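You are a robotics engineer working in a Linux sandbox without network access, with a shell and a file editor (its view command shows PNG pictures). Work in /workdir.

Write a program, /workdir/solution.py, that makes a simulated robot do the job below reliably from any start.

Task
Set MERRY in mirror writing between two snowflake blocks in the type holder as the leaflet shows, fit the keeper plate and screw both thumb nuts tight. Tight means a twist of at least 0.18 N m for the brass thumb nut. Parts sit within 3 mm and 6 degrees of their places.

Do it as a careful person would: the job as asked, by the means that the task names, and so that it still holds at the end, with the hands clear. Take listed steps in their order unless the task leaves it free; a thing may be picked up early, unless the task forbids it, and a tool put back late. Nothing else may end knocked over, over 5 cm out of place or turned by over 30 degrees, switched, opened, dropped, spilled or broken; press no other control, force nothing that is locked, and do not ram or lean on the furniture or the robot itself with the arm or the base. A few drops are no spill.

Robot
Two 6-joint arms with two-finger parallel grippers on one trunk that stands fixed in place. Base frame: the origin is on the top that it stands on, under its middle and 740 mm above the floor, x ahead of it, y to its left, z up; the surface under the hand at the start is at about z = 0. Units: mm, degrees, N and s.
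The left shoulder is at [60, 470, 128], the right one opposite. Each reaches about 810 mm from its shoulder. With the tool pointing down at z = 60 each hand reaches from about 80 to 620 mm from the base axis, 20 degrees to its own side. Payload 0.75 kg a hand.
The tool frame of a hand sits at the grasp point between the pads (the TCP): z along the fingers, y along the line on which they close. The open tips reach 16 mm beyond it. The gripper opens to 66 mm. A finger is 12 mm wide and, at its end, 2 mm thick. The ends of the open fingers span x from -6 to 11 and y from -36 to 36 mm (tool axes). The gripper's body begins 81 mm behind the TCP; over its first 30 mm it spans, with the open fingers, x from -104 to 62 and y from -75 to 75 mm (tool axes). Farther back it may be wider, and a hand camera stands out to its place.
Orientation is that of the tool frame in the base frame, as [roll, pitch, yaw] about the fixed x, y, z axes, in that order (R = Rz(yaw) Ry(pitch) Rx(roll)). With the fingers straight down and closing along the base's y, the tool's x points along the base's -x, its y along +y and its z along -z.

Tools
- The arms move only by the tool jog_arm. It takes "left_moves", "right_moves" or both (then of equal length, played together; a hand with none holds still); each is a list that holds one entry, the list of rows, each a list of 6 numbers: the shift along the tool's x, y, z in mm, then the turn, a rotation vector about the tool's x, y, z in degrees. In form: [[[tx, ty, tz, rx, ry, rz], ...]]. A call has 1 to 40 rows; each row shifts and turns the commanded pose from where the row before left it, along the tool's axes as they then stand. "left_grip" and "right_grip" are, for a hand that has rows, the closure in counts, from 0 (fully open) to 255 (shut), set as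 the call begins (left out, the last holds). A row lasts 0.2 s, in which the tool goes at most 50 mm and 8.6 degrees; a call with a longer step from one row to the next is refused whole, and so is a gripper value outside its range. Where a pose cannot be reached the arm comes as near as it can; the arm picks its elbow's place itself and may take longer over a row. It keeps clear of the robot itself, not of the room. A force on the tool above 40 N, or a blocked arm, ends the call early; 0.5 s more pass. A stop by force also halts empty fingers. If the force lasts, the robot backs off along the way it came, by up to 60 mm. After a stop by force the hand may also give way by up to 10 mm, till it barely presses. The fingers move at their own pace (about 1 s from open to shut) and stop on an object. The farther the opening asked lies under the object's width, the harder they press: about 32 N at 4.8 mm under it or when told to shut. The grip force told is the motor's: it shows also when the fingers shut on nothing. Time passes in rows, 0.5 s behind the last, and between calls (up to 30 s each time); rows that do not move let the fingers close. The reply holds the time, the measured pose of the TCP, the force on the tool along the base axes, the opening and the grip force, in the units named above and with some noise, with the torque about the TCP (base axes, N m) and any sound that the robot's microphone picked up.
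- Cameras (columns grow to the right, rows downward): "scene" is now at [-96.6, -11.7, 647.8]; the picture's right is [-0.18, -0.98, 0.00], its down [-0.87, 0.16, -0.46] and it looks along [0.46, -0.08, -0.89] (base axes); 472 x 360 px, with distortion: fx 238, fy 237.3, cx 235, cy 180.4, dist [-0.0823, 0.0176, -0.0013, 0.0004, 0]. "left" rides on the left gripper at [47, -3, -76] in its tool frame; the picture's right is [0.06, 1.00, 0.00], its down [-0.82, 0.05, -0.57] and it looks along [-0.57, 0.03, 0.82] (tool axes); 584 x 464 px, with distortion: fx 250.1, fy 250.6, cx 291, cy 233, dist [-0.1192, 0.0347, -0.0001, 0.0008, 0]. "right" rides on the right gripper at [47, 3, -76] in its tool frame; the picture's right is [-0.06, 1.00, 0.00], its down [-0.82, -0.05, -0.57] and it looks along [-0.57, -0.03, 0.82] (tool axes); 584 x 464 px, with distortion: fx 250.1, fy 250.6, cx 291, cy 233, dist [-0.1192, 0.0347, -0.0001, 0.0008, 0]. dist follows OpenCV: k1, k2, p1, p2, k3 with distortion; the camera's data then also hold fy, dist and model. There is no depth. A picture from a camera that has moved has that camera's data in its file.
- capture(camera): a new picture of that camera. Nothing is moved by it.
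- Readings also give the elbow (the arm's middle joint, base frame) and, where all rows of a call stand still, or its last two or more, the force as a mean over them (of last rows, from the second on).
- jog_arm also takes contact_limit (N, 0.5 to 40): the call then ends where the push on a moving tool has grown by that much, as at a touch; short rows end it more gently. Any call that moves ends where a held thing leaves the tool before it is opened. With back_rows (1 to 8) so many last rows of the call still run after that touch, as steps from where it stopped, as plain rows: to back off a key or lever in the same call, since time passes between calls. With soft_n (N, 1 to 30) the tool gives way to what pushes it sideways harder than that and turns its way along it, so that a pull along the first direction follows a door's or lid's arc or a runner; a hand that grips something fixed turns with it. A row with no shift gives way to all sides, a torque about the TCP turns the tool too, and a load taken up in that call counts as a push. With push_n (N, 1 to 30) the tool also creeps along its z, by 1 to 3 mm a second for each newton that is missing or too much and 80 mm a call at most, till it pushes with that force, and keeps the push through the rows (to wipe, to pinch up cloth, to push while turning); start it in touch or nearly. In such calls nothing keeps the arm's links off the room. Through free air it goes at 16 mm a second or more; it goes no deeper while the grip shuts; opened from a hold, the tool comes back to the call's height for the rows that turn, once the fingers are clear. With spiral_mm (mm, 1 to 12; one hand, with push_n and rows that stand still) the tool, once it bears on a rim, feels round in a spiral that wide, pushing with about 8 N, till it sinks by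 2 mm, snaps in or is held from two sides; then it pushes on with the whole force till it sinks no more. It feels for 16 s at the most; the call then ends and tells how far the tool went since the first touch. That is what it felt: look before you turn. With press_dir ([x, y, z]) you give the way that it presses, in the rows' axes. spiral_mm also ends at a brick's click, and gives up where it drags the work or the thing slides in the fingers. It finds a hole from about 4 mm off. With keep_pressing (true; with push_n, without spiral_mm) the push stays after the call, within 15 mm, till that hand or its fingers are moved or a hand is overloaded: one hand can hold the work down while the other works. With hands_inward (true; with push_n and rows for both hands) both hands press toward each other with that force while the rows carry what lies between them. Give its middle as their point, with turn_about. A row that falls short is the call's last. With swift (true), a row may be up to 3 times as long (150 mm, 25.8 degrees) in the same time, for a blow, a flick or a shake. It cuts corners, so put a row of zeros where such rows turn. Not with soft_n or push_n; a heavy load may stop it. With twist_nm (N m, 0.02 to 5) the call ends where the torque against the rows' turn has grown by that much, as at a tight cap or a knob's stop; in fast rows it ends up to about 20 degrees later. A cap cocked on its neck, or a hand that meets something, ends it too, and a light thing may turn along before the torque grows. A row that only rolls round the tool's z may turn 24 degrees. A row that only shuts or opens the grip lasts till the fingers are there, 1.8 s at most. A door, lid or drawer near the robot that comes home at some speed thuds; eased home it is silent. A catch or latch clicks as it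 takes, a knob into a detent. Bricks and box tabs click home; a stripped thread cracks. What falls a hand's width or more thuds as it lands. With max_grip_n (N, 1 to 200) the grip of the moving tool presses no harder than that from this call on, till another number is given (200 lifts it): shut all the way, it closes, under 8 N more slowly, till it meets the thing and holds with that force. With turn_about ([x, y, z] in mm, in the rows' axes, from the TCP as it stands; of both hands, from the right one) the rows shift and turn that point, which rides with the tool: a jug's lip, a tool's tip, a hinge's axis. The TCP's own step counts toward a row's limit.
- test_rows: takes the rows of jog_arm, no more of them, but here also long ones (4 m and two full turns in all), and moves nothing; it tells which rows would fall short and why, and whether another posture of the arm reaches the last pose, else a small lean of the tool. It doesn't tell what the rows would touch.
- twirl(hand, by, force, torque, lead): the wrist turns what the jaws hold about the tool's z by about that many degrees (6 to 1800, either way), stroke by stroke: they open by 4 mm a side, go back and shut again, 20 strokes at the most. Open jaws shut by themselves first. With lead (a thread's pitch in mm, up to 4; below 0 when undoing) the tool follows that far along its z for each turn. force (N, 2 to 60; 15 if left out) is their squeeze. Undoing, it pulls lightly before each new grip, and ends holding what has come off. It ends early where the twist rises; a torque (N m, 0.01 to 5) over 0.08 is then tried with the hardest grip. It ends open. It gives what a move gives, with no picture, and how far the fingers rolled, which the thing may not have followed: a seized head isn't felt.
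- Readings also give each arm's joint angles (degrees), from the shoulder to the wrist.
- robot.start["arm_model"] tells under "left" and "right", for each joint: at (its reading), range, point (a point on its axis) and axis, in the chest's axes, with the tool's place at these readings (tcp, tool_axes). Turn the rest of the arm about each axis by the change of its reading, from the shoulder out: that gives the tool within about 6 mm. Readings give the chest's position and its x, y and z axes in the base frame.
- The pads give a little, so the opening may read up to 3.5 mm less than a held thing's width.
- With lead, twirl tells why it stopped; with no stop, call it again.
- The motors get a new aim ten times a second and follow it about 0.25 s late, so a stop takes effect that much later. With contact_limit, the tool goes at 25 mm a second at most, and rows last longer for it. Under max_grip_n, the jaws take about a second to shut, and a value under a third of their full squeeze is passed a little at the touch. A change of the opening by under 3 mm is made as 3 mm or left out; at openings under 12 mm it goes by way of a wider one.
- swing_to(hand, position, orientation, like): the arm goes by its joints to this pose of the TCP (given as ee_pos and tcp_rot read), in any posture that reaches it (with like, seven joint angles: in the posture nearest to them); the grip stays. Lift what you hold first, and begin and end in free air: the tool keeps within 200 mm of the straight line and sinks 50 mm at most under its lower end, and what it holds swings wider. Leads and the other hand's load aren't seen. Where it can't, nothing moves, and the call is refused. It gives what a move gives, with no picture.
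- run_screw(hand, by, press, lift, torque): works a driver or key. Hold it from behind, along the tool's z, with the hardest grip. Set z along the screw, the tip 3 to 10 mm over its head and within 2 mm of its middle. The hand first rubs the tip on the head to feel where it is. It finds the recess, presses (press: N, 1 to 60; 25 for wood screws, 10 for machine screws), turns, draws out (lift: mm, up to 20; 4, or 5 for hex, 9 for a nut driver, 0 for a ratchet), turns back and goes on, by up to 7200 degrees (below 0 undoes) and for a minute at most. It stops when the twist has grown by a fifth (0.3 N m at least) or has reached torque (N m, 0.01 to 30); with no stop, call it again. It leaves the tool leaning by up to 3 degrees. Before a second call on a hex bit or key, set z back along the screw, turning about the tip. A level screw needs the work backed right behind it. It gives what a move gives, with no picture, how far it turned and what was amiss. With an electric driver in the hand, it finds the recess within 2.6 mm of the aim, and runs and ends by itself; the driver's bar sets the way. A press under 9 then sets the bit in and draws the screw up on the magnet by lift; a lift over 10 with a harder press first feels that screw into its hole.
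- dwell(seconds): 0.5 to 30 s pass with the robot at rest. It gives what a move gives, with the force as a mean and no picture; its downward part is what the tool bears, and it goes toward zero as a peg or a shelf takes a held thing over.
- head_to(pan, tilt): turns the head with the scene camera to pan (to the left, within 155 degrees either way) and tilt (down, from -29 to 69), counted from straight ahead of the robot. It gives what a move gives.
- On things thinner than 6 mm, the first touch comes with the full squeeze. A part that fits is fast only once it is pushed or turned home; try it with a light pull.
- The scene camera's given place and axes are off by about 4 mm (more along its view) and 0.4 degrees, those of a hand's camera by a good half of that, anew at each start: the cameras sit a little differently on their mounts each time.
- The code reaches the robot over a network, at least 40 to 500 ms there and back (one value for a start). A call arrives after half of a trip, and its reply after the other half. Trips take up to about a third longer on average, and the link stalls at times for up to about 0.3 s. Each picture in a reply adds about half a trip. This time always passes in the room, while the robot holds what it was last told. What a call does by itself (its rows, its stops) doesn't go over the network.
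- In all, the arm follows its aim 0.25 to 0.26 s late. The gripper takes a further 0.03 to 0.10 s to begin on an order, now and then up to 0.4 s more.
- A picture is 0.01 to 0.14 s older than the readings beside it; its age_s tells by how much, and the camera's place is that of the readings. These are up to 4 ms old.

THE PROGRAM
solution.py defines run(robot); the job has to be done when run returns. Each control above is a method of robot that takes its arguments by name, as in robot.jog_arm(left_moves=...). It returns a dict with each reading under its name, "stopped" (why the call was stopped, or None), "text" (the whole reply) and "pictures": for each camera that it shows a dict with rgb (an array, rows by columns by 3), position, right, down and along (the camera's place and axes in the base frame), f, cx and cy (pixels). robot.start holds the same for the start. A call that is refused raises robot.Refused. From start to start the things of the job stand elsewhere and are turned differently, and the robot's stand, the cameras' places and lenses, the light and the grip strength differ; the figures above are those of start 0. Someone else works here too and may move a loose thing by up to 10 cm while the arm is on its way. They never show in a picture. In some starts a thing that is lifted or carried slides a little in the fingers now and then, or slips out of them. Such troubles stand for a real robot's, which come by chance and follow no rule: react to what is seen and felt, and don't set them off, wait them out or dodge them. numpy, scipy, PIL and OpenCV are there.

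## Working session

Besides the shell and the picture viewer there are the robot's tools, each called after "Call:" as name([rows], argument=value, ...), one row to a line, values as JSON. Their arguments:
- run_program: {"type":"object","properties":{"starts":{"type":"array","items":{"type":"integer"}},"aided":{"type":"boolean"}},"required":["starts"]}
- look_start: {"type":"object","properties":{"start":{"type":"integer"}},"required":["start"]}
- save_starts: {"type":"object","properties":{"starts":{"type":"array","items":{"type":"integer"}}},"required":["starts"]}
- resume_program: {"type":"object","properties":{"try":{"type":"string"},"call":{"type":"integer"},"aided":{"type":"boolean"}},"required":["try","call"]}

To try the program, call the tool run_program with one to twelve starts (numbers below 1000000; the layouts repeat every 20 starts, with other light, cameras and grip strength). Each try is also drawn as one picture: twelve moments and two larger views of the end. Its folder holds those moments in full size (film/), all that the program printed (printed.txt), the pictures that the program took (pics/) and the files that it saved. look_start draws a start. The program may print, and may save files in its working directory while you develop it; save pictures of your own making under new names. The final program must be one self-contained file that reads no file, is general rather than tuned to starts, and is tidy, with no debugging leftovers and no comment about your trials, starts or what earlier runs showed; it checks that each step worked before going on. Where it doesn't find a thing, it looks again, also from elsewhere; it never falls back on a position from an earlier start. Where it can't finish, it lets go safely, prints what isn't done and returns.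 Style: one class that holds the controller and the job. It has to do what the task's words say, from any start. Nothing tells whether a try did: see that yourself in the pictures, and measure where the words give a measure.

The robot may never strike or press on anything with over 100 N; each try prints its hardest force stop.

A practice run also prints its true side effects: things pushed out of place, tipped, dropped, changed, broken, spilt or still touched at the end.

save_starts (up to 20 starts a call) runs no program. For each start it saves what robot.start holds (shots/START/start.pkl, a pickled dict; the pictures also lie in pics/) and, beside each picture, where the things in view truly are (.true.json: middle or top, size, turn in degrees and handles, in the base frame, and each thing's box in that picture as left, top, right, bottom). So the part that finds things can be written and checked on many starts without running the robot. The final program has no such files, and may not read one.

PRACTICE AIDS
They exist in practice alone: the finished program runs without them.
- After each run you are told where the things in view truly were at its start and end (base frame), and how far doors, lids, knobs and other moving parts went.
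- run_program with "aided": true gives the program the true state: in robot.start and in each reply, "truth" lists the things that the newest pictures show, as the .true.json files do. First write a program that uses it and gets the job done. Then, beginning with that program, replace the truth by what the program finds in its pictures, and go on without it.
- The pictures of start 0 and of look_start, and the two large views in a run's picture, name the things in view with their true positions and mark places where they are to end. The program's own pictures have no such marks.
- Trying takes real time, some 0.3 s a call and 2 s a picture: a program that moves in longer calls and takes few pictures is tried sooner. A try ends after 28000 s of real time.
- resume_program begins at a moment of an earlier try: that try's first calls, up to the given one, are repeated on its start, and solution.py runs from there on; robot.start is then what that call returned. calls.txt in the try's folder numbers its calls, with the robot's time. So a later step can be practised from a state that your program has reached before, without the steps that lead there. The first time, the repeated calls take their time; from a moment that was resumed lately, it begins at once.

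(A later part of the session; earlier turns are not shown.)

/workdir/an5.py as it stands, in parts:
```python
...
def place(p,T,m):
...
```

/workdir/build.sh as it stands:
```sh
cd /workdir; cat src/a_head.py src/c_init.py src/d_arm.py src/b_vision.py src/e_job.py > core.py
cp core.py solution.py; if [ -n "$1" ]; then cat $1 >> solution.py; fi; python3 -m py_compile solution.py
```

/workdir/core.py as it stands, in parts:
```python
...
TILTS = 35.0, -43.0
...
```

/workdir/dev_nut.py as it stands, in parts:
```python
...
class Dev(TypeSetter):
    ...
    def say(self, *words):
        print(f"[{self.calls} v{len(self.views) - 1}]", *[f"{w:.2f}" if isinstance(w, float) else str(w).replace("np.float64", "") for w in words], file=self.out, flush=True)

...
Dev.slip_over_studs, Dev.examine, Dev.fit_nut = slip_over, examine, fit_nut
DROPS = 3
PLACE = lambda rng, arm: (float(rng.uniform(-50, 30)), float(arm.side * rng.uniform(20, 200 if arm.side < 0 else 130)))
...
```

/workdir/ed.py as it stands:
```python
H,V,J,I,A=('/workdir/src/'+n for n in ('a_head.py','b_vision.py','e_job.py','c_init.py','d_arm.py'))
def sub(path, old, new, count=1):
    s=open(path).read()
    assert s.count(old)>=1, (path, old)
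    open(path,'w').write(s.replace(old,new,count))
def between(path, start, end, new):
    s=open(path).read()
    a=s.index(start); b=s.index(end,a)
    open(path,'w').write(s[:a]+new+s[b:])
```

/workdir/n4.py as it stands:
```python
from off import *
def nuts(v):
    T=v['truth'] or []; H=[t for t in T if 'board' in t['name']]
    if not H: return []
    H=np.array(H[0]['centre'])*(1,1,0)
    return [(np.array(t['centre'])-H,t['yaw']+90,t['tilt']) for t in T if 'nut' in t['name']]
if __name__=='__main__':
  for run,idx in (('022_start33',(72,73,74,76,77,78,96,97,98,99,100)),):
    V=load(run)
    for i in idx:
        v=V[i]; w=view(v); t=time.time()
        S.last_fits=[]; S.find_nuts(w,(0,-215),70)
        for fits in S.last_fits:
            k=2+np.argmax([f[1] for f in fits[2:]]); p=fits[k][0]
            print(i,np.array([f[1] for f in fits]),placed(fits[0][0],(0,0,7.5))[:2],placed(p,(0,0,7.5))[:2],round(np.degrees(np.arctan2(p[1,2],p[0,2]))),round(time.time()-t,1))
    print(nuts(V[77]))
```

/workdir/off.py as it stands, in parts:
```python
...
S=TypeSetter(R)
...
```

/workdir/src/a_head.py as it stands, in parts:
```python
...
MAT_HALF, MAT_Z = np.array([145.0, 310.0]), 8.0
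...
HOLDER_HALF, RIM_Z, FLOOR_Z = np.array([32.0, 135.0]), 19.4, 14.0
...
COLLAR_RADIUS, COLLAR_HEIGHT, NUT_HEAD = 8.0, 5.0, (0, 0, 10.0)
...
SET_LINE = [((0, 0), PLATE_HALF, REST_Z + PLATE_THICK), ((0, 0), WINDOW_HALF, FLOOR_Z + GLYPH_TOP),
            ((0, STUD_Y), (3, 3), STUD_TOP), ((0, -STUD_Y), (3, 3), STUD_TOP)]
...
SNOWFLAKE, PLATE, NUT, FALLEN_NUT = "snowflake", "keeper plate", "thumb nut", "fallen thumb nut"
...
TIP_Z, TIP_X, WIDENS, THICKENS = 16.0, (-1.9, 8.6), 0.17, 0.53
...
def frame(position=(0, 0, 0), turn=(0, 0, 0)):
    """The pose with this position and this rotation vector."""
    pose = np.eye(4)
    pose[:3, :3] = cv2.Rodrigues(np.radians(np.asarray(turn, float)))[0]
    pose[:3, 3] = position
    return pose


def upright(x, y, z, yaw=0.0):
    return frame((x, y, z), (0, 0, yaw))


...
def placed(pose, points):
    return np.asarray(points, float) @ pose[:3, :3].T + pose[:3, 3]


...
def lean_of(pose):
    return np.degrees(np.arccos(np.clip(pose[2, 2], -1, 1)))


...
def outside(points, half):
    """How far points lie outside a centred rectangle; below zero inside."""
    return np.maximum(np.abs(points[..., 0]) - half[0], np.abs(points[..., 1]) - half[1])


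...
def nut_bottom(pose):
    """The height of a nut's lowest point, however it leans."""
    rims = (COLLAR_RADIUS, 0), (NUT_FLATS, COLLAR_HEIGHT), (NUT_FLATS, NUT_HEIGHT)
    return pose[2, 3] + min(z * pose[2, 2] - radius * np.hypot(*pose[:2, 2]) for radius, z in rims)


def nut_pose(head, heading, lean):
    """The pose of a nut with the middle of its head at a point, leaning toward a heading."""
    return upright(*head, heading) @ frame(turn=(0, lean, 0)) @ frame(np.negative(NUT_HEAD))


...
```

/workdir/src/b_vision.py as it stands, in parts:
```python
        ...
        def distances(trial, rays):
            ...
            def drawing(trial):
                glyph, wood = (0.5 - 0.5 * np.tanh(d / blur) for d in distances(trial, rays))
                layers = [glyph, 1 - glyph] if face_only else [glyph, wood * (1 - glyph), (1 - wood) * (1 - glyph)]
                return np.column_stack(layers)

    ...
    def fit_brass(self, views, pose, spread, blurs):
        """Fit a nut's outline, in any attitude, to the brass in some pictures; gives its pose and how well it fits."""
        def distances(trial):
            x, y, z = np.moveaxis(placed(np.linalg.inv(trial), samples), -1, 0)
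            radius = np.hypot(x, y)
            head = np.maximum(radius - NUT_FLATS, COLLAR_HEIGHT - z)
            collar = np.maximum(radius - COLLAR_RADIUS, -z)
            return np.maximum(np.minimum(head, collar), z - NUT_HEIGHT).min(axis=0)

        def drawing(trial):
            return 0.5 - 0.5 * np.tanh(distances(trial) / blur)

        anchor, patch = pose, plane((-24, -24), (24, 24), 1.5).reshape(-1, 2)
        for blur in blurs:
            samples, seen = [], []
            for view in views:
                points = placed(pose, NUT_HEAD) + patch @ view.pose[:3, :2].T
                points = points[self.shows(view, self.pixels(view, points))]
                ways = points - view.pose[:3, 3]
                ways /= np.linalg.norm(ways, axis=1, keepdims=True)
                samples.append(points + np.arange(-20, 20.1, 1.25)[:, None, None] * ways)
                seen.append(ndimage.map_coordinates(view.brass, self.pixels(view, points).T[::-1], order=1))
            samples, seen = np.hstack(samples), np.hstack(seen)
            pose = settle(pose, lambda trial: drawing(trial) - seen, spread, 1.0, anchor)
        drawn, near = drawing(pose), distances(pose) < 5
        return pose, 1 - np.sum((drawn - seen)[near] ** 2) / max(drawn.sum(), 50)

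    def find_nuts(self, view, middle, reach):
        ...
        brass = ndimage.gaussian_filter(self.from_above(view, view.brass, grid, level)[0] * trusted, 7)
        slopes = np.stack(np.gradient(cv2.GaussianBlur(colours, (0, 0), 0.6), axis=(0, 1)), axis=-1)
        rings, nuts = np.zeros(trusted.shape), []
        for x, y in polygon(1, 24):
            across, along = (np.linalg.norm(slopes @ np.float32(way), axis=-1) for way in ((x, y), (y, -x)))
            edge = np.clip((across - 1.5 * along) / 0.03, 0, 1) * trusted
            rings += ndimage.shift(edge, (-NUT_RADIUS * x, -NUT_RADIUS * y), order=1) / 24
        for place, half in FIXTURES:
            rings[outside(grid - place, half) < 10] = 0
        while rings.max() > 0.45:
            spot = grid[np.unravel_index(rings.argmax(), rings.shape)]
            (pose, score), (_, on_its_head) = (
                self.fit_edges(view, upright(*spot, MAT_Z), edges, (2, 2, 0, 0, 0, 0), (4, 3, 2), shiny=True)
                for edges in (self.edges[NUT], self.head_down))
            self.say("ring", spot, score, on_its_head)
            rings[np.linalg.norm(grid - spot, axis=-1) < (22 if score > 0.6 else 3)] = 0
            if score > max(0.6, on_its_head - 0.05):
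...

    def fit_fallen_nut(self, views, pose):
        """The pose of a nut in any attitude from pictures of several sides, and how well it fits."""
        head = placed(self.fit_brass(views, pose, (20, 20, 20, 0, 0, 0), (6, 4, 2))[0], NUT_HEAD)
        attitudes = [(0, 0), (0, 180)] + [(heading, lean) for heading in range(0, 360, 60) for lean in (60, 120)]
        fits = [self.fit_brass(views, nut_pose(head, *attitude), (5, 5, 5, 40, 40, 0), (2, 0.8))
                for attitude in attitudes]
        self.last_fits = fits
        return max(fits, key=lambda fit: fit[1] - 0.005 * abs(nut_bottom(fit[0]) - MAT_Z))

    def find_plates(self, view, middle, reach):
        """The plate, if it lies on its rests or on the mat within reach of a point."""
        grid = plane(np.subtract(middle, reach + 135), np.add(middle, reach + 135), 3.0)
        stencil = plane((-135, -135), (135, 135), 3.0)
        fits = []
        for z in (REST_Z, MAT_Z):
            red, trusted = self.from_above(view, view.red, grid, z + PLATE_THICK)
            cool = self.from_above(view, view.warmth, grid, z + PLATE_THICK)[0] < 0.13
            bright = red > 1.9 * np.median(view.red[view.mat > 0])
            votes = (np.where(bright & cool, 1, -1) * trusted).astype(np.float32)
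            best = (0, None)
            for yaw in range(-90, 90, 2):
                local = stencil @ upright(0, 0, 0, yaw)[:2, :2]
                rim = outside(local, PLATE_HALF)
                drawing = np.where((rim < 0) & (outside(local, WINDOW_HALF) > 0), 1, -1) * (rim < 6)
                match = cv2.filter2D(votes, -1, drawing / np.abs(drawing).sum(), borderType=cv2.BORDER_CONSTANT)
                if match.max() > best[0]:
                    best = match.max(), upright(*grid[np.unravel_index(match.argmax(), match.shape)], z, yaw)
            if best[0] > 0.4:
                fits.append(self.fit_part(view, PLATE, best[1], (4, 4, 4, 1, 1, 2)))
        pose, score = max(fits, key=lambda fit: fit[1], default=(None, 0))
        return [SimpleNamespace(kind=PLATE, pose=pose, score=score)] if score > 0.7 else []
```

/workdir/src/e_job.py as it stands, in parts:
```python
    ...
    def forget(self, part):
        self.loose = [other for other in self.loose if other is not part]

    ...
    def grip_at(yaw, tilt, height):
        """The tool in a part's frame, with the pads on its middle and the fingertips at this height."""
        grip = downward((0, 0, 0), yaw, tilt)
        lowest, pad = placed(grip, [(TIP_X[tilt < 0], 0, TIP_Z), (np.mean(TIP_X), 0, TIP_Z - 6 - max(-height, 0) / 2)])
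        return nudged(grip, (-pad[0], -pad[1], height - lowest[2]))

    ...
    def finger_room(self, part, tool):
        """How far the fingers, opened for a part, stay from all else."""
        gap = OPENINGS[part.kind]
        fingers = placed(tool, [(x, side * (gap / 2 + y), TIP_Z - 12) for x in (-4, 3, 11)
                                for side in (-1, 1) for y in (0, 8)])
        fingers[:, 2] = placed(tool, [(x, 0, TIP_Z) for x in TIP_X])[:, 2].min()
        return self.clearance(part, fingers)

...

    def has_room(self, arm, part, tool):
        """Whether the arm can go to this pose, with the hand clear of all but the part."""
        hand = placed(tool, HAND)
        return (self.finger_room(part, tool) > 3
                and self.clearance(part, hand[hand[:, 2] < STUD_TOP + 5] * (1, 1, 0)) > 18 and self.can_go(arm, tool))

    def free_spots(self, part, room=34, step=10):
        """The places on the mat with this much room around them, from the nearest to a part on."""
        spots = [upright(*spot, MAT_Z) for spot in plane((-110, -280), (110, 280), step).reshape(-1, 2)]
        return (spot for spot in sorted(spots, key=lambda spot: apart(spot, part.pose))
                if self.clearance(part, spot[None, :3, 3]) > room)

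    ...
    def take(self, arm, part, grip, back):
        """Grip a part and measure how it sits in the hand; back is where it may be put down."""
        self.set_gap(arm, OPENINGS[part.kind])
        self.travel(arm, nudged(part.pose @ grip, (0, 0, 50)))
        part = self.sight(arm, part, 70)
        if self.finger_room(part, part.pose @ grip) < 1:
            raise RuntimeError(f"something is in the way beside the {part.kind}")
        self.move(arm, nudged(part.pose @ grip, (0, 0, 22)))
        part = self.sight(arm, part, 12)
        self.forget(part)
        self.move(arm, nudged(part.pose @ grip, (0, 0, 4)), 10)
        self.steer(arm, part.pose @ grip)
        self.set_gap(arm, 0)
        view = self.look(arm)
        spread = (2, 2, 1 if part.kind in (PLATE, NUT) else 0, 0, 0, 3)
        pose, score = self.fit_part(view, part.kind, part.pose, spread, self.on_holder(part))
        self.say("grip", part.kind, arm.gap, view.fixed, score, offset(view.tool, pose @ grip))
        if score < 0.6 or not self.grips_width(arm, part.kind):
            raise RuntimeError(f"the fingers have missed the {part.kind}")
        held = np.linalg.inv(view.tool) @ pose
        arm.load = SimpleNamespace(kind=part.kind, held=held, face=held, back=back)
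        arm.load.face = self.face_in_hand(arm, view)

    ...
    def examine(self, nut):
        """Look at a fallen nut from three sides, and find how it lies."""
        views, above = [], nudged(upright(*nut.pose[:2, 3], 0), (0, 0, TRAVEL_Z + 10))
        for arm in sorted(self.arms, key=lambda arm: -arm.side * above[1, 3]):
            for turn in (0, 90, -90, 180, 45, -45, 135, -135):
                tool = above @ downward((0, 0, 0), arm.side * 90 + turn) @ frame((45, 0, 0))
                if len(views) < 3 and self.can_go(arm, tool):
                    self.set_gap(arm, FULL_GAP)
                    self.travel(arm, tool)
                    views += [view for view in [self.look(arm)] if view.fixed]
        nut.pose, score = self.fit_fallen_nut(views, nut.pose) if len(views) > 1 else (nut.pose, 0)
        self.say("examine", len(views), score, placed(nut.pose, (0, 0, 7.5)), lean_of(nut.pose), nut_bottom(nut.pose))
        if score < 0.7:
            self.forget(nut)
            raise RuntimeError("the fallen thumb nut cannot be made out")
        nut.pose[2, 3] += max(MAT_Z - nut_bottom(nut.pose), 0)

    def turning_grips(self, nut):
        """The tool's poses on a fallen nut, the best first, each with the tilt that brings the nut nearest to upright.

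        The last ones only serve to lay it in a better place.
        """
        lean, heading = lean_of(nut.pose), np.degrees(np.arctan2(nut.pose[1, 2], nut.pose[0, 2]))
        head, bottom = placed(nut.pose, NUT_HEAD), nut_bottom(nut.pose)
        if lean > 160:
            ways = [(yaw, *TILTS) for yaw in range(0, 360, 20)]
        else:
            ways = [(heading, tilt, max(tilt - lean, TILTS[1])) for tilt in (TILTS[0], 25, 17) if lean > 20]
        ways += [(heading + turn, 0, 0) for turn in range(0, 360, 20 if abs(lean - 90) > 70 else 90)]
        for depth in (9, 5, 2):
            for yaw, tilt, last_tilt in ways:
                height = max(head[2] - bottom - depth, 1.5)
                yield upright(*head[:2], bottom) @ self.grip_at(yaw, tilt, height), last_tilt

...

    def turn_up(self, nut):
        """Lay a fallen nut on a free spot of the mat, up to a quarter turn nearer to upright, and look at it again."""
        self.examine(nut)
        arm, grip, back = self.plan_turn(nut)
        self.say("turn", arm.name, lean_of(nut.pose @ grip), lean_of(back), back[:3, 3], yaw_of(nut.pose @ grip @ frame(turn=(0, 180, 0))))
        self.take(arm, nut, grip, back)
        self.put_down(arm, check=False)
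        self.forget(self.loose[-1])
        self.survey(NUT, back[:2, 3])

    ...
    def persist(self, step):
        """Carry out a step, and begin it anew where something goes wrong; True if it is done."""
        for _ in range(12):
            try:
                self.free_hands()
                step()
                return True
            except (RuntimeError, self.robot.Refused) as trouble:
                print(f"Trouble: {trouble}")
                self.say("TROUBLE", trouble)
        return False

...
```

View /workdir/tmp/a.png

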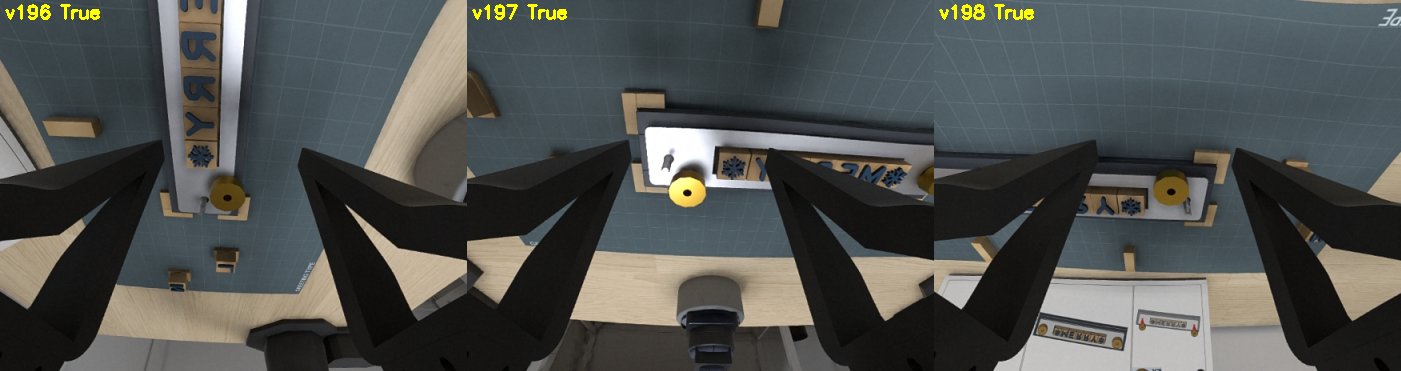

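```bash
cd /workdir && python3 - <<'E'
from ed import *
sub(V,'''        drawn, near = drawing(pose), distances(pose) < 5
        return pose, 1 - np.sum((drawn - seen)[near] ** 2) / max(drawn.sum(), 50)
''','''        drawn, seen = drawing(pose), seen * (distances(pose) < 5)
        return pose, 2 * drawn @ seen / max(drawn @ drawn + seen @ seen, 100)
''')
between(V,'    def fit_fallen_nut','    def find_plates','''    def fit_fallen_nut(self, views, pose):
        """The pose of a nut in any attitude from pictures of several sides, and how well it fits.

        Of poses that look alike, the one that lies squarely on one of the board's levels is taken.
        """
        def merit(fit):
            hovers = np.abs(nut_bottom(fit[0]) - np.array([MAT_Z, RIM_Z, *(top for *_, top in SET_LINE)])).min()
            return fit[1] - 0.004 * hovers - 0.012 * abs(np.sin(np.radians(2 * lean_of(fit[0]))))

        head = placed(self.fit_brass(views, pose, (20, 20, 20, 0, 0, 0), (6, 4, 2))[0], NUT_HEAD)
        attitudes = [(0, 0), (0, 180), *product(range(0, 360, 60), (60, 120))]
        self.last_fits = [self.fit_brass(views, nut_pose(head, *attitude), (5, 5, 5, 40, 40, 0), (2, 0.8))
                    for attitude in attitudes]
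        return max(self.last_fits, key=merit)

''')
sub(V,'rings[outside(grid - place, half) < 10] = 0','rings[outside(grid - place, half) < 22] = 0')
sub(J,'TIP_X[tilt < 0]','TIP_X[int(tilt < 0)]')
sub(J,'def has_room(self, arm, part, tool):','def has_room(self, arm, part, tool, spare=3.0):')
sub(J,'return (self.finger_room(part, tool) > 3\n','return (self.finger_room(part, tool) > spare\n')
sub(J,'if self.finger_room(part, part.pose @ grip) < 1:','if self.finger_room(part, part.pose @ grip) < 0:')
sub(J,'''nut_bottom(nut.pose))
        if score < 0.7:''','''nut_bottom(nut.pose))
        if score < 0.8:''')
between(J,'    def turning_grips','    def turn_up','''    def turning_grips(self, pose):
        """The tool's poses on a fallen nut, the best first, each with the tilt that brings the nut nearest to upright.

        Those without a tilt only serve to lay it in a better place.
        """
        lean, heading = lean_of(pose), np.degrees(np.arctan2(pose[1, 2], pose[0, 2]))
        head, bottom = placed(pose, NUT_HEAD), nut_bottom(pose)
        if lean > 155:
            ways = [(yaw, *TILTS) for yaw in range(0, 360, 20)]
        else:
            ways = [(heading, tilt, max(tilt - lean, TILTS[1])) for tilt in (TILTS[0], 25, 17) if lean > 25]
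        ways += [(heading + turn, 0, 0) for turn in range(0, 360, 90 if 25 < lean < 155 else 10)]
        for aside, depth, (yaw, tilt, last_tilt) in product((0, 2.5, -2.5), (9, 5, 2), ways):
            grip = self.grip_at(yaw, tilt, max(head[2] - bottom - depth, 1.5))
            yield upright(*head[:2], bottom) @ grip @ frame((aside, 0, 0)), last_tilt

    def place_for(self, arm, nut, grip, tilt):
        """Where an arm can leave a fallen nut with its hand at this tilt, so that it can be gripped again, or None."""
        spots = (spot for spot in self.free_spots(nut, 45, 27.5) if spot[0, 3] < 40)
        for spot, turn in product(spots, (0, 45, -45, 90, -90, 135, -135, 180)):
            back = spot @ self.grip_at(arm.side * 90 + turn, tilt, 0) @ np.linalg.inv(grip)
            tips = placed(back @ grip, [(x, 0, TIP_Z) for x in TIP_X])[:, 2].min()
            back[2, 3] += MAT_Z - min(nut_bottom(back), tips - 1)
            again = next(self.turning_grips(back))[0]
            if self.has_room(arm, nut, back @ grip) and any(self.has_room(hand, nut, again) for hand in self.arms):
                return back
        return None

    def plan_turn(self, nut):
        """An arm, its grip on a fallen nut, and the pose on the mat to leave the nut in."""
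        for spare, (tool, tilt), arm in product((3, 1.5, 0.3), self.turning_grips(nut.pose), self.arms):
            if self.has_room(arm, nut, tool, spare):
                grip = np.linalg.inv(nut.pose) @ tool
                back = self.place_for(arm, nut, grip, tilt)
                if back is not None:
                    return arm, grip, back
        self.forget(nut)
        raise RuntimeError("there is no room to grip the fallen thumb nut")

''')
sub(J,'except (RuntimeError, self.robot.Refused) as trouble:','except Exception as trouble:')
sub(J,'self.say("TROUBLE", trouble)','self.say("TROUBLE", trouble if isinstance(trouble, RuntimeError) else __import__("traceback").format_exc())')
E
sh build.sh dev_nut.py; python3 n7.py 024 | grep truth; cat > tmp/q.py <<'E'
import sys; sys.path.insert(0,'/workdir')
from n4 import *
for bx in (250,350):
  S.board=upright(bx,-60 if bx==250 else -10,0)
  for head,h,l in (((46.4,93.9,13),0,180),((-43,93,20),0,20),((-43,93,20),90,0),((-41.6,56.3,21.5),0,90),((-46,100,21.5),90,90),((-10,85,36.5),90,9),((-22,96,35),0,0),((0,0,47),0,0),((-42,36,19),180,56),((58,-130,13),0,180),((-82,52,21),90,90),((75,-135,21),0,90),((-46,-101,13),0,180)):
    n=SimpleNamespace(kind=FALLEN_NUT,pose=nut_pose(head,h,l)); S.loose=[n]; t=time.time()
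    try:
        arm,grip,back=S.plan_turn(n); tool=n.pose@grip
        print(bx,head,h,l,arm.name,'tilt',round(180-lean_of(tool)),'room',round(S.finger_room(n,tool),1),'z',round(tool[2,3]),'->',back[:2,3].round(),round(lean_of(back)),round(time.time()-t,1))
    except RuntimeError as e: print(bx,head,h,l,'FAIL',round(time.time()-t,1))
E
python3 tmp/q.py
```

```text
024_start30 141 truth [-41.  56.  21.] 90 -> [-42.  56.  22.] 88
024_start30 198 truth [-21.  97.  33.] 0 -> [-22.  97.  33.] 0
024_start31 79 truth [ -17. -111.   32.] 0 -> [ -18. -111.   34.] 1
024_start31 110 truth [ -55. -147.   19.] 166 -> [ -54. -146.   14.] 3
024_start31 160 truth [-10.  85.  34.] 17 -> [-10.  85.  35.] 8
024_start31 172 truth [-10.  85.  34.] 17 -> [-10.  85.  34.] 8
024_start31 184 truth [-42.  35.  20.] 51 -> [-42.  36.  19.] 56
024_start33 170 truth [47. 95. 16.] 180 -> [46. 94. 18.] 175
250 (46.4, 93.9, 13) 0 180 left tilt 0 room 3.3 z 26 -> [ -0. 218.] 180 0.5
250 (-43, 93, 20) 0 20 left tilt 0 room 0.5 z 27 -> [-83.  49.] 20 1.2
250 (-43, 93, 20) 90 0 left tilt 0 room 0.5 z 28 -> [-82.  52.] 0 1.1
250 (-41.6, 56.3, 21.5) 0 90 left tilt 17 room 3.2 z 29 -> [-58. 212.] 30 0.8
250 (-46, 100, 21.5) 90 90 FAIL 0.1
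250 (-10, 85, 36.5) 90 9 right tilt 0 room 6.5 z 43 -> [-82.  51.] 9 0.1
250 (-22, 96, 35) 0 0 left tilt 0 room 4.9 z 42 -> [-82.  50.] 0 0.1
250 (0, 0, 47) 0 0 left tilt 0 room 80.0 z 54 -> [-82.  -5.] 0 0.1
250 (-42, 36, 19) 180 56 left tilt 17 room 4.4 z 26 -> [-81.  24.] 0 0.1
250 (58, -130, 13) 0 180 right tilt 35 room 6.5 z 24 -> [  28. -192.] 102 0.2
250 (-82, 52, 21) 90 90 left tilt 35 room 21.0 z 26 -> [-112.  135.] 12 0.4
250 (75, -135, 21) 0 90 right tilt 0 room 15.0 z 28 -> [  28. -188.] 90 0.2
250 (-46, -101, 13) 0 180 right tilt 35 room 3.4 z 22 -> [-82. -53.] 102 0.7
350 (46.4, 93.9, 13) 0 180 left tilt 0 room 3.3 z 26 -> [ -0. 218.] 180 0.3
350 (-43, 93, 20) 0 20 left tilt 0 room 0.5 z 27 -> [-83.  49.] 20 0.7
350 (-43, 93, 20) 90 0 left tilt 0 room 0.5 z 28 -> [-82.  52.] 0 0.7
350 (-41.6, 56.3, 21.5) 0 90 left tilt 17 room 3.2 z 29 -> [-87.  -5.] 30 0.3
350 (-46, 100, 21.5) 90 90 FAIL 0.2
350 (-10, 85, 36.5) 90 9 left tilt 0 room 6.5 z 43 -> [-83.  49.] 9 0.1
350 (-22, 96, 35) 0 0 left tilt 0 room 4.9 z 42 -> [-82.  50.] 0 0.1
350 (0, 0, 47) 0 0 left tilt 0 room 80.0 z 54 -> [-82.  -5.] 0 0.1
350 (-42, 36, 19) 180 56 left tilt 35 room 7.2 z 24 -> [-82.  22.] 0 0.1
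350 (58, -130, 13) 0 180 right tilt 35 room 6.5 z 24 -> [  28. -192.] 102 0.2
350 (-82, 52, 21) 90 90 left tilt 35 room 21.0 z 26 -> [-85.  48.] 12 0.1
350 (75, -135, 21) 0 90 right tilt 0 room 15.0 z 28 -> [  28. -188.] 90 0.1
350 (-46, -101, 13) 0 180 left tilt 35 room 3.4 z 22 -> [-90. -60.] 102 0.7
```

```bash
cd /workdir && python3 - <<'E'
from ed import *
sub(J,'product((0, 2.5, -2.5), (9, 5, 2), ways)','product((0, 2.5, -2.5), (9, 5, 2, 0), ways)')
E
sed -i 's/^DROPS = 3/DROPS = 2/' dev_nut.py; sh build.sh dev_nut.py; python3 tmp/q.py | grep -e '-46, 100'
```

```text
250 (-46, 100, 21.5) 90 90 left tilt 0 room 14.3 z 38 -> [-75.  30.] 90 0.4
350 (-46, 100, 21.5) 90 90 left tilt 0 room 14.3 z 38 -> [-82.  40.] 90 0.2
```

Call:
run_program(starts=[31,33,27,21,34,37,38,39], aided=true)

```text
start 31: the program ran to its end; ended at 1343 s after 813 calls; force stops 0; side effects: none; picture: runs/025_start31/film.png
truly, at the start (base frame, mm): snowflake type block middle [338.0, 148.0, 20.0], turned -90.0 degrees; letter m type block middle [214.0, 200.0, 20.0], turned -90.0 degrees; letter e type block middle [410.0, 212.0, 20.0], turned 147.0 degrees; letter r type block middle [214.0, 96.0, 20.0], turned -90.0 degrees; letter r type block middle [400.0, 148.0, 20.0], turned -90.0 degrees; letter y type block middle [276.0, 200.0, 20.0], turned -90.0 degrees; snowflake type block middle [214.0, 148.0, 20.0], turned -90.0 degrees; keeper plate middle [405.0, -100.0, 23.0], turned -90.0 degrees; brass thumb nut middle [330.0, -275.0, 16.0], turned -90.0 degrees; brass thumb nut middle [260.0, -275.0, 16.0], turned -90.0 degrees; iron type holder middle [300.0, -60.0, 26.0], turned -90.0 degrees; type project board middle [300.0, -60.0, 10.0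], turned -90.0 degrees; letter n type block middle [338.0, 200.0, 20.0], turned -90.0 degrees; letter l type block middle [276.0, 148.0, 20.0], turned -90.0 degrees; leaflet middle [563.0, -3.0, 133.0], turned -88.0 degrees
truly, at the end (base frame, mm): snowflake type block middle [300.0, -126.0, 25.0], turned -90.0 degrees; letter m type block middle [300.0, -104.0, 25.0], turned -90.0 degrees; letter e type block middle [300.0, -83.0, 25.0], turned -90.0 degrees; letter r type block middle [300.0, -39.0, 25.0], turned -90.0 degrees; letter r type block middle [300.0, -61.0, 25.0], turned -90.0 degrees; letter y type block middle [300.0, -17.0, 25.0], turned -90.0 degrees; snowflake type block middle [301.0, 5.0, 25.0], turned -90.0 degrees; keeper plate middle [301.0, -59.0, 22.0], turned -91.0 degrees; brass thumb nut middle [299.0, -172.0, 32.0], turned 122.0 degrees; brass thumb nut middle [301.0, 52.0, 32.0], turned -56.0 degrees; tin middle [175.0, -655.0, 12.0], turned -90.0 degrees; letter n type block middle [338.0, 200.0, 20.0], turned -90.0 degrees; snowman middle [80.0, -650.0, 31.0], turned -90.0 degrees; letter l type block middle [276.0, 148.0, 20.0], turned -90.0 degrees; cube middle [-15.0, -655.0, 18.0], turned -78.0 degrees; iron type holder middle [300.0, -60.0, 26.0], turned -90.0 degrees
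Trouble: test drop
Trouble: the thumb nut is no longer where it was seen
Trouble: test drop
Trouble: test drop
Trouble: test drop
Done.

start 33: the program ran to its end; ended at 1263 s after 752 calls; force stops 0; side effects: none; picture: runs/025_start33/film.png
truly, at the start (base frame, mm): snowflake type block middle [288.0, 148.0, 20.0], turned -90.0 degrees; letter m type block middle [164.0, 200.0, 20.0], turned -90.0 degrees; letter e type block middle [337.0, 209.0, 20.0], turned -30.0 degrees; letter r type block middle [164.0, 96.0, 20.0], turned -90.0 degrees; letter r type block middle [350.0, 148.0, 20.0], turned -90.0 degrees; letter y type block middle [226.0, 200.0, 20.0], turned -90.0 degrees; snowflake type block middle [164.0, 148.0, 20.0], turned -90.0 degrees; keeper plate middle [355.0, -100.0, 23.0], turned -90.0 degrees; brass thumb nut middle [280.0, -275.0, 16.0], turned -90.0 degrees; brass thumb nut middle [210.0, -275.0, 16.0], turned -90.0 degrees; letter n type block middle [288.0, 200.0, 20.0], turned -90.0 degrees; iron type holder middle [250.0, -60.0, 26.0], turned -90.0 degrees; type project board middle [250.0, -60.0, 10.0], turned -90.0 degrees; letter l type block middle [226.0, 148.0, 20.0], turned -90.0 degrees; leaflet middle [523.0, -135.0, 133.0], turned -93.0 degrees
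truly, at the end (base frame, mm): snowflake type block middle [248.0, -125.0, 25.0], turned -90.0 degrees; letter m type block middle [248.0, -103.0, 25.0], turned -90.0 degrees; letter e type block middle [248.0, -81.0, 25.0], turned -90.0 degrees; letter r type block middle [248.0, -38.0, 25.0], turned -90.0 degrees; letter r type block middle [248.0, -59.0, 25.0], turned -90.0 degrees; letter y type block middle [248.0, -16.0, 25.0], turned -90.0 degrees; snowflake type block middle [248.0, 7.0, 25.0], turned -90.0 degrees; keeper plate middle [249.0, -58.0, 22.0], turned -90.0 degrees; brass thumb nut middle [247.0, -171.0, 32.0], turned -58.0 degrees; brass thumb nut middle [248.0, 53.0, 32.0], turned 94.0 degrees; letter n type block middle [286.0, 201.0, 20.0], turned -90.0 degrees; tin middle [125.0, -655.0, 12.0], turned -90.0 degrees; letter l type block middle [224.0, 149.0, 20.0], turned -90.0 degrees; snowman middle [30.0, -650.0, 31.0], turned -90.0 degrees; leaflet middle [523.0, -135.0, 133.0], turned -93.0 degrees; iron type holder middle [248.0, -59.0, 26.0], turned -90.0 degrees
Trouble: test drop
Trouble: test drop
Trouble: test drop
Trouble: test drop
Trouble: stopped in row 5 (left hand): the held thing left the tool; the commanded pose is now the measured one
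Trouble: the thumb nut has slipped
Done.

start 27: the program ran to its end; ended at 2071 s after 1048 calls; force stops 0; side effects: none; picture: runs/025_start27/film.png
truly, at the start (base frame, mm): snowflake type block middle [288.0, 148.0, 20.0], turned -90.0 degrees; letter m type block middle [164.0, 200.0, 20.0], turned -90.0 degrees; letter e type block middle [350.0, 200.0, 20.0], turned -90.0 degrees; letter r type block middle [164.0, 96.0, 20.0], turned -90.0 degrees; letter r type block middle [350.0, 148.0, 20.0], turned -90.0 degrees; letter y type block middle [226.0, 200.0, 20.0], turned -90.0 degrees; snowflake type block middle [164.0, 148.0, 20.0], turned -90.0 degrees; keeper plate middle [355.0, -100.0, 23.0], turned -90.0 degrees; brass thumb nut middle [280.0, -275.0, 16.0], turned -90.0 degrees; brass thumb nut middle [210.0, -275.0, 16.0], turned -90.0 degrees; leaflet middle [525.0, -75.0, 133.0], turned -87.0 degrees; iron type holder middle [250.0, -60.0, 26.0], turned -90.0 degrees; type project board middle [250.0, -60.0, 10.0], turned -90.0 degrees; letter n type block middle [288.0, 200.0, 20.0], turned -90.0 degrees; letter l type block middle [226.0, 148.0, 20.0], turned -90.0 degrees
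truly, at the end (base frame, mm): snowflake type block middle [249.0, -124.0, 25.0], turned -90.0 degrees; letter m type block middle [249.0, -102.0, 25.0], turned -90.0 degrees; letter e type block middle [249.0, -81.0, 25.0], turned -90.0 degrees; letter r type block middle [249.0, -37.0, 25.0], turned -90.0 degrees; letter r type block middle [249.0, -59.0, 25.0], turned -90.0 degrees; letter y type block middle [249.0, -15.0, 25.0], turned -90.0 degrees; snowflake type block middle [249.0, 8.0, 25.0], turned -90.0 degrees; keeper plate middle [249.0, -57.0, 22.0], turned -90.0 degrees; brass thumb nut middle [248.0, -170.0, 32.0], turned 169.0 degrees; brass thumb nut middle [249.0, 54.0, 32.0], turned -115.0 degrees; letter n type block middle [287.0, 201.0, 20.0], turned -90.0 degrees; tin middle [125.0, -655.0, 12.0], turned -90.0 degrees; letter l type block middle [225.0, 149.0, 20.0], turned -90.0 degrees; snowman middle [30.0, -650.0, 31.0], turned -90.0 degrees; iron type holder middle [249.0, -58.0, 26.0], turned -90.0 degrees; type project board middle [249.0, -59.0, 10.0], turned -90.0 degrees
Trouble: test drop
Trouble: test drop
Trouble: test drop
Trouble: the fallen thumb nut is no longer where it was seen
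Trouble: the fallen thumb nut is no longer where it was seen
Trouble: the fallen thumb nut is no longer where it was seen
Trouble: the fallen thumb nut is no longer where it was seen
Trouble: the fallen thumb nut is no longer where it was seen
Trouble: the fallen thumb nut is no longer where it was seen
Trouble: the fallen thumb nut is no longer where it was seen
Trouble: the fallen thumb nut is no longer where it was seen
Trouble: the thumb nut is no longer where it was seen
Trouble: test drop
Done.

start 21: the program ran to its end; ended at 1238 s after 782 calls; force stops 0; side effects: none; picture: runs/025_start21/film.png
truly, at the start (base frame, mm): snowflake type block middle [388.0, 198.0, 20.0], turned -90.0 degrees; letter m type block middle [264.0, 250.0, 20.0], turned -90.0 degrees; letter e type block middle [435.0, 257.0, 20.0], turned -13.0 degrees; letter r type block middle [264.0, 146.0, 20.0], turned -90.0 degrees; letter r type block middle [450.0, 198.0, 20.0], turned -90.0 degrees; letter y type block middle [326.0, 250.0, 20.0], turned -90.0 degrees; snowflake type block middle [264.0, 198.0, 20.0], turned -90.0 degrees; keeper plate middle [455.0, -50.0, 23.0], turned -90.0 degrees; brass thumb nut middle [380.0, -225.0, 16.0], turned -90.0 degrees; brass thumb nut middle [310.0, -225.0, 16.0], turned -90.0 degrees; letter l type block middle [326.0, 198.0, 20.0], turned -90.0 degrees; letter n type block middle [388.0, 250.0, 20.0], turned -90.0 degrees; tin middle [225.0, -605.0, 12.0], turned -90.0 degrees; iron type holder middle [350.0, -10.0, 26.0], turned -90.0 degrees; type project board middle [350.0, -10.0, 10.0], turned -90.0 degrees; snowman middle [130.0, -600.0, 31.0], turned -90.0 degrees
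truly, at the end (base frame, mm): snowflake type block middle [348.0, -76.0, 25.0], turned -90.0 degrees; letter m type block middle [349.0, -54.0, 25.0], turned -90.0 degrees; letter e type block middle [349.0, -32.0, 25.0], turned -90.0 degrees; letter r type block middle [349.0, 11.0, 25.0], turned -90.0 degrees; letter r type block middle [349.0, -10.0, 25.0], turned -90.0 degrees; letter y type block middle [349.0, 33.0, 25.0], turned -90.0 degrees; snowflake type block middle [349.0, 57.0, 25.0], turned -90.0 degrees; keeper plate middle [349.0, -10.0, 22.0], turned -90.0 degrees; brass thumb nut middle [348.0, -122.0, 32.0], turned -66.0 degrees; brass thumb nut middle [348.0, 102.0, 32.0], turned -88.0 degrees; tin middle [225.0, -605.0, 12.0], turned -90.0 degrees; letter n type block middle [387.0, 250.0, 20.0], turned -90.0 degrees; snowman middle [130.0, -600.0, 31.0], turned -90.0 degrees; letter l type block middle [325.0, 198.0, 20.0], turned -90.0 degrees; cube middle [35.0, -605.0, 18.0], turned -78.0 degrees
Trouble: test drop
Trouble: test drop
Trouble: the thumb nut is no longer where it was seen
Trouble: test drop
Trouble: test drop
Done.

start 34: the program ran to its end; ended at 1845 s after 1034 calls; force stops 0; side effects: none; picture: runs/025_start34/film.png
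truly, at the start (base frame, mm): snowflake type block middle [370.0, 180.0, 20.0], turned 168.0 degrees; letter m type block middle [264.0, 250.0, 20.0], turned -90.0 degrees; letter e type block middle [450.0, 250.0, 20.0], turned -90.0 degrees; letter r type block middle [264.0, 146.0, 20.0], turned -90.0 degrees; letter r type block middle [430.0, 178.0, 20.0], turned -91.0 degrees; letter y type block middle [326.0, 250.0, 20.0], turned -90.0 degrees; snowflake type block middle [264.0, 198.0, 20.0], turned -90.0 degrees; keeper plate middle [455.0, -50.0, 23.0], turned -90.0 degrees; brass thumb nut middle [380.0, -225.0, 16.0], turned -90.0 degrees; brass thumb nut middle [310.0, -225.0, 16.0], turned -90.0 degrees; tin middle [225.0, -605.0, 12.0], turned -90.0 degrees; letter n type block middle [388.0, 250.0, 20.0], turned -90.0 degrees; letter l type block middle [326.0, 198.0, 20.0], turned -90.0 degrees; snowman middle [130.0, -600.0, 31.0], turned -90.0 degrees; iron type holder middle [350.0, -10.0, 26.0], turned -90.0 degrees; type project board middle [350.0, -10.0, 10.0], turned -90.0 degrees
truly, at the end (base frame, mm): snowflake type block middle [349.0, -77.0, 25.0], turned 90.0 degrees; letter m type block middle [349.0, -56.0, 26.0], turned -90.0 degrees; letter r type block middle [349.0, 10.0, 26.0], turned -90.0 degrees; letter r type block middle [349.0, -12.0, 26.0], turned -90.0 degrees; letter y type block middle [349.0, 32.0, 26.0], turned -90.0 degrees; snowflake type block middle [349.0, 54.0, 26.0], turned -90.0 degrees; keeper plate middle [350.0, -11.0, 22.0], turned -90.0 degrees; brass thumb nut middle [348.0, -35.0, 45.0], turned -22.0 degrees; brass thumb nut middle [349.0, -123.0, 32.0], turned -173.0 degrees; tin middle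 [225.0, -605.0, 12.0], turned -90.0 degrees; letter n type block middle [388.0, 250.0, 20.0], turned -90.0 degrees; snowman middle [130.0, -600.0, 31.0], turned -90.0 degrees; letter l type block middle [326.0, 198.0, 20.0], turned -90.0 degrees; cube middle [35.0, -605.0, 18.0], turned -78.0 degrees
Trouble: test drop
Trouble: the thumb nut is no longer where it was seen
Trouble: test drop
Trouble: the thumb nut is not in sight
Trouble: the thumb nut is not in sight
Trouble: the thumb nut is not in sight
Trouble: the thumb nut is not in sight
Trouble: the thumb nut is not in sight
Trouble: the thumb nut is not in sight
Trouble: the thumb nut is not in sight
Trouble: the thumb nut is not in sight
Trouble: the thumb nut is not in sight
Trouble: the thumb nut is not in sight
Trouble: the thumb nut is not in sight
Trouble: the thumb nut is not in sight
Not done: tightening the left thumb nut

start 37: the program ran to its end; ended at 1531 s after 782 calls; force stops 0; side effects: none; picture: runs/025_start37/film.png
truly, at the start (base frame, mm): snowflake type block middle [287.0, 158.0, 20.0], turned -45.0 degrees; letter m type block middle [164.0, 200.0, 20.0], turned -90.0 degrees; letter e type block middle [350.0, 200.0, 20.0], turned -90.0 degrees; letter r type block middle [164.0, 96.0, 20.0], turned -90.0 degrees; letter r type block middle [350.0, 148.0, 20.0], turned -90.0 degrees; letter y type block middle [226.0, 200.0, 20.0], turned -90.0 degrees; snowflake type block middle [164.0, 148.0, 20.0], turned -90.0 degrees; keeper plate middle [355.0, -100.0, 23.0], turned -90.0 degrees; brass thumb nut middle [280.0, -275.0, 16.0], turned -90.0 degrees; brass thumb nut middle [210.0, -275.0, 16.0], turned -90.0 degrees; iron type holder middle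 [250.0, -60.0, 26.0], turned -90.0 degrees; leaflet middle [521.0, -29.0, 133.0], turned -87.0 degrees; type project board middle [250.0, -60.0, 10.0], turned -90.0 degrees; letter n type block middle [288.0, 200.0, 20.0], turned -90.0 degrees; letter l type block middle [226.0, 148.0, 20.0], turned -90.0 degrees
truly, at the end (base frame, mm): snowflake type block middle [249.0, -127.0, 25.0], turned -90.0 degrees; letter m type block middle [249.0, -105.0, 25.0], turned -90.0 degrees; letter e type block middle [249.0, -84.0, 25.0], turned -90.0 degrees; letter r type block middle [249.0, -40.0, 25.0], turned -90.0 degrees; letter r type block middle [249.0, -62.0, 25.0], turned -90.0 degrees; letter y type block middle [250.0, -18.0, 25.0], turned -90.0 degrees; snowflake type block middle [250.0, 5.0, 25.0], turned -90.0 degrees; keeper plate middle [250.0, -61.0, 22.0], turned -90.0 degrees; brass thumb nut middle [249.0, -173.0, 32.0], turned 81.0 degrees; brass thumb nut middle [250.0, 51.0, 32.0], turned 59.0 degrees; letter n type block middle [287.0, 199.0, 20.0], turned -90.0 degrees; tin middle [125.0, -655.0, 12.0], turned -90.0 degrees; letter l type block middle [224.0, 159.0, 20.0], turned -112.0 degrees; snowman middle [30.0, -650.0, 31.0], turned -90.0 degrees; iron type holder middle [249.0, -61.0, 26.0], turned -90.0 degrees; type project board middle [249.0, -61.0, 10.0], turned -90.0 degrees
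Trouble: test drop
Trouble: test drop
Trouble: test drop
Trouble: test drop
Done.

start 38: the program ran to its end; ended at 1566 s after 1036 calls; force stops 0; side effects: none; picture: runs/025_start38/film.png
truly, at the start (base frame, mm): snowflake type block middle [388.0, 198.0, 20.0], turned -90.0 degrees; letter m type block middle [264.0, 250.0, 20.0], turned -90.0 degrees; letter e type block middle [450.0, 250.0, 20.0], turned -90.0 degrees; letter r type block middle [264.0, 146.0, 20.0], turned -90.0 degrees; letter r type block middle [450.0, 198.0, 20.0], turned -90.0 degrees; letter y type block middle [326.0, 250.0, 20.0], turned -90.0 degrees; snowflake type block middle [279.0, 191.0, 20.0], turned 171.0 degrees; keeper plate middle [455.0, -50.0, 23.0], turned -90.0 degrees; brass thumb nut middle [380.0, -225.0, 16.0], turned -90.0 degrees; brass thumb nut middle [310.0, -225.0, 16.0], turned -90.0 degrees; letter l type block middle [326.0, 198.0, 20.0], turned -90.0 degrees; letter n type block middle [388.0, 250.0, 20.0], turned -90.0 degrees; tin middle [225.0, -605.0, 12.0], turned -90.0 degrees; iron type holder middle [350.0, -10.0, 26.0], turned -90.0 degrees; type project board middle [350.0, -10.0, 10.0], turned -90.0 degrees; snowman middle [130.0, -600.0, 31.0], turned -90.0 degrees
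truly, at the end (base frame, mm): snowflake type block middle [349.0, -77.0, 25.0], turned -90.0 degrees; letter m type block middle [349.0, -56.0, 26.0], turned -90.0 degrees; letter r type block middle [349.0, 10.0, 26.0], turned -90.0 degrees; letter r type block middle [349.0, -12.0, 26.0], turned -90.0 degrees; letter y type block middle [349.0, 32.0, 26.0], turned -90.0 degrees; snowflake type block middle [349.0, 54.0, 26.0], turned 90.0 degrees; keeper plate middle [348.0, -10.0, 22.0], turned -90.0 degrees; brass thumb nut middle [348.0, -35.0, 45.0], turned -91.0 degrees; brass thumb nut middle [349.0, -123.0, 32.0], turned -107.0 degrees; tin middle [225.0, -605.0, 12.0], turned -90.0 degrees; snowman middle [130.0, -600.0, 31.0], turned -90.0 degrees; letter n type block middle [388.0, 250.0, 20.0], turned -90.0 degrees; letter l type block middle [326.0, 198.0, 20.0], turned -90.0 degrees; cube middle [35.0, -605.0, 18.0], turned -78.0 degrees
Trouble: test drop
Trouble: test drop
Trouble: the thumb nut is not in sight
Trouble: the thumb nut is not in sight
Trouble: the thumb nut is not in sight
Trouble: the thumb nut is not in sight
Trouble: the thumb nut is not in sight
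Trouble: the thumb nut is not in sight
Trouble: the thumb nut is not in sight
Trouble: the thumb nut is not in sight
Trouble: the thumb nut is not in sight
Trouble: the thumb nut is not in sight
Trouble: the thumb nut is not in sight
Trouble: the thumb nut is not in sight
Not done: tightening the left thumb nut

start 39: the program ran to its end; ended at 1443 s after 809 calls; force stops 0; side effects: none; picture: runs/025_start39/film.png
truly, at the start (base frame, mm): snowflake type block middle [288.0, 148.0, 20.0], turned -90.0 degrees; letter m type block middle [164.0, 200.0, 20.0], turned -90.0 degrees; letter e type block middle [350.0, 200.0, 20.0], turned -90.0 degrees; letter r type block middle [164.0, 96.0, 20.0], turned -90.0 degrees; letter r type block middle [350.0, 148.0, 20.0], turned -90.0 degrees; letter y type block middle [226.0, 200.0, 20.0], turned -90.0 degrees; snowflake type block middle [164.0, 148.0, 20.0], turned -90.0 degrees; keeper plate middle [355.0, -100.0, 23.0], turned -90.0 degrees; brass thumb nut middle [280.0, -275.0, 16.0], turned -90.0 degrees; brass thumb nut middle [215.0, -294.0, 16.0], turned 5.0 degrees; leaflet middle [527.0, -69.0, 133.0], turned -92.0 degrees; letter n type block middle [288.0, 200.0, 20.0], turned -90.0 degrees; iron type holder middle [250.0, -60.0, 26.0], turned -90.0 degrees; type project board middle [250.0, -60.0, 10.0], turned -90.0 degrees; letter l type block middle [226.0, 148.0, 20.0], turned -90.0 degrees
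truly, at the end (base frame, mm): snowflake type block middle [249.0, -125.0, 25.0], turned -90.0 degrees; letter m type block middle [249.0, -103.0, 25.0], turned -90.0 degrees; letter e type block middle [249.0, -82.0, 25.0], turned -90.0 degrees; letter r type block middle [249.0, -38.0, 25.0], turned -90.0 degrees; letter r type block middle [249.0, -60.0, 25.0], turned -90.0 degrees; letter y type block middle [249.0, -16.0, 25.0], turned -90.0 degrees; snowflake type block middle [249.0, 7.0, 25.0], turned -90.0 degrees; keeper plate middle [249.0, -59.0, 22.0], turned -90.0 degrees; brass thumb nut middle [249.0, -171.0, 32.0], turned -104.0 degrees; brass thumb nut middle [249.0, 53.0, 32.0], turned -130.0 degrees; letter n type block middle [287.0, 200.0, 20.0], turned -90.0 degrees; tin middle [125.0, -655.0, 12.0], turned -90.0 degrees; letter l type block middle [225.0, 148.0, 20.0], turned -90.0 degrees; snowman middle [30.0, -650.0, 31.0], turned -90.0 degrees; iron type holder middle [249.0, -59.0, 26.0], turned -90.0 degrees; type project board middle [249.0, -60.0, 10.0], turned -90.0 degrees
Trouble: the R is no longer where it was seen
Trouble: test drop
Trouble: test drop
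Trouble: test drop
Trouble: the thumb nut is no longer where it was seen
Trouble: test drop
Trouble: the thumb nut is no longer where it was seen
Done.
```

```bash
cd /workdir; for s in 34 38; do echo == $s; grep -n -B14 -A3 -m1 'not in sight' runs/025_start$s/out.txt | grep -v ring | cut -c1-200; grep 'TEST' runs/025_start$s/out.txt; done
```

```text
== 34
232:[527 v125] TROUBLE the thumb nut is not in sight
233-[531 v126]   nut True 0.22 [ -1.5 112.2  35.4] tool [ -0.  114.2  62.1]
[283 v70] TEST DROP at -38.72 -64.04 -40.00
[376 v91] TEST DROP at -1.39 -34.71 30.00
== 38
261:[529 v132] TROUBLE the thumb nut is not in sight
262-[533 v133]   nut True 0.24 [ -0.2 112.2  24.7] tool [ -1.7 113.7  63.2]
[329 v86] TEST DROP at -0.46 -38.10 30.00
[352 v91] TEST DROP at -11.17 -127.26 30.00
```

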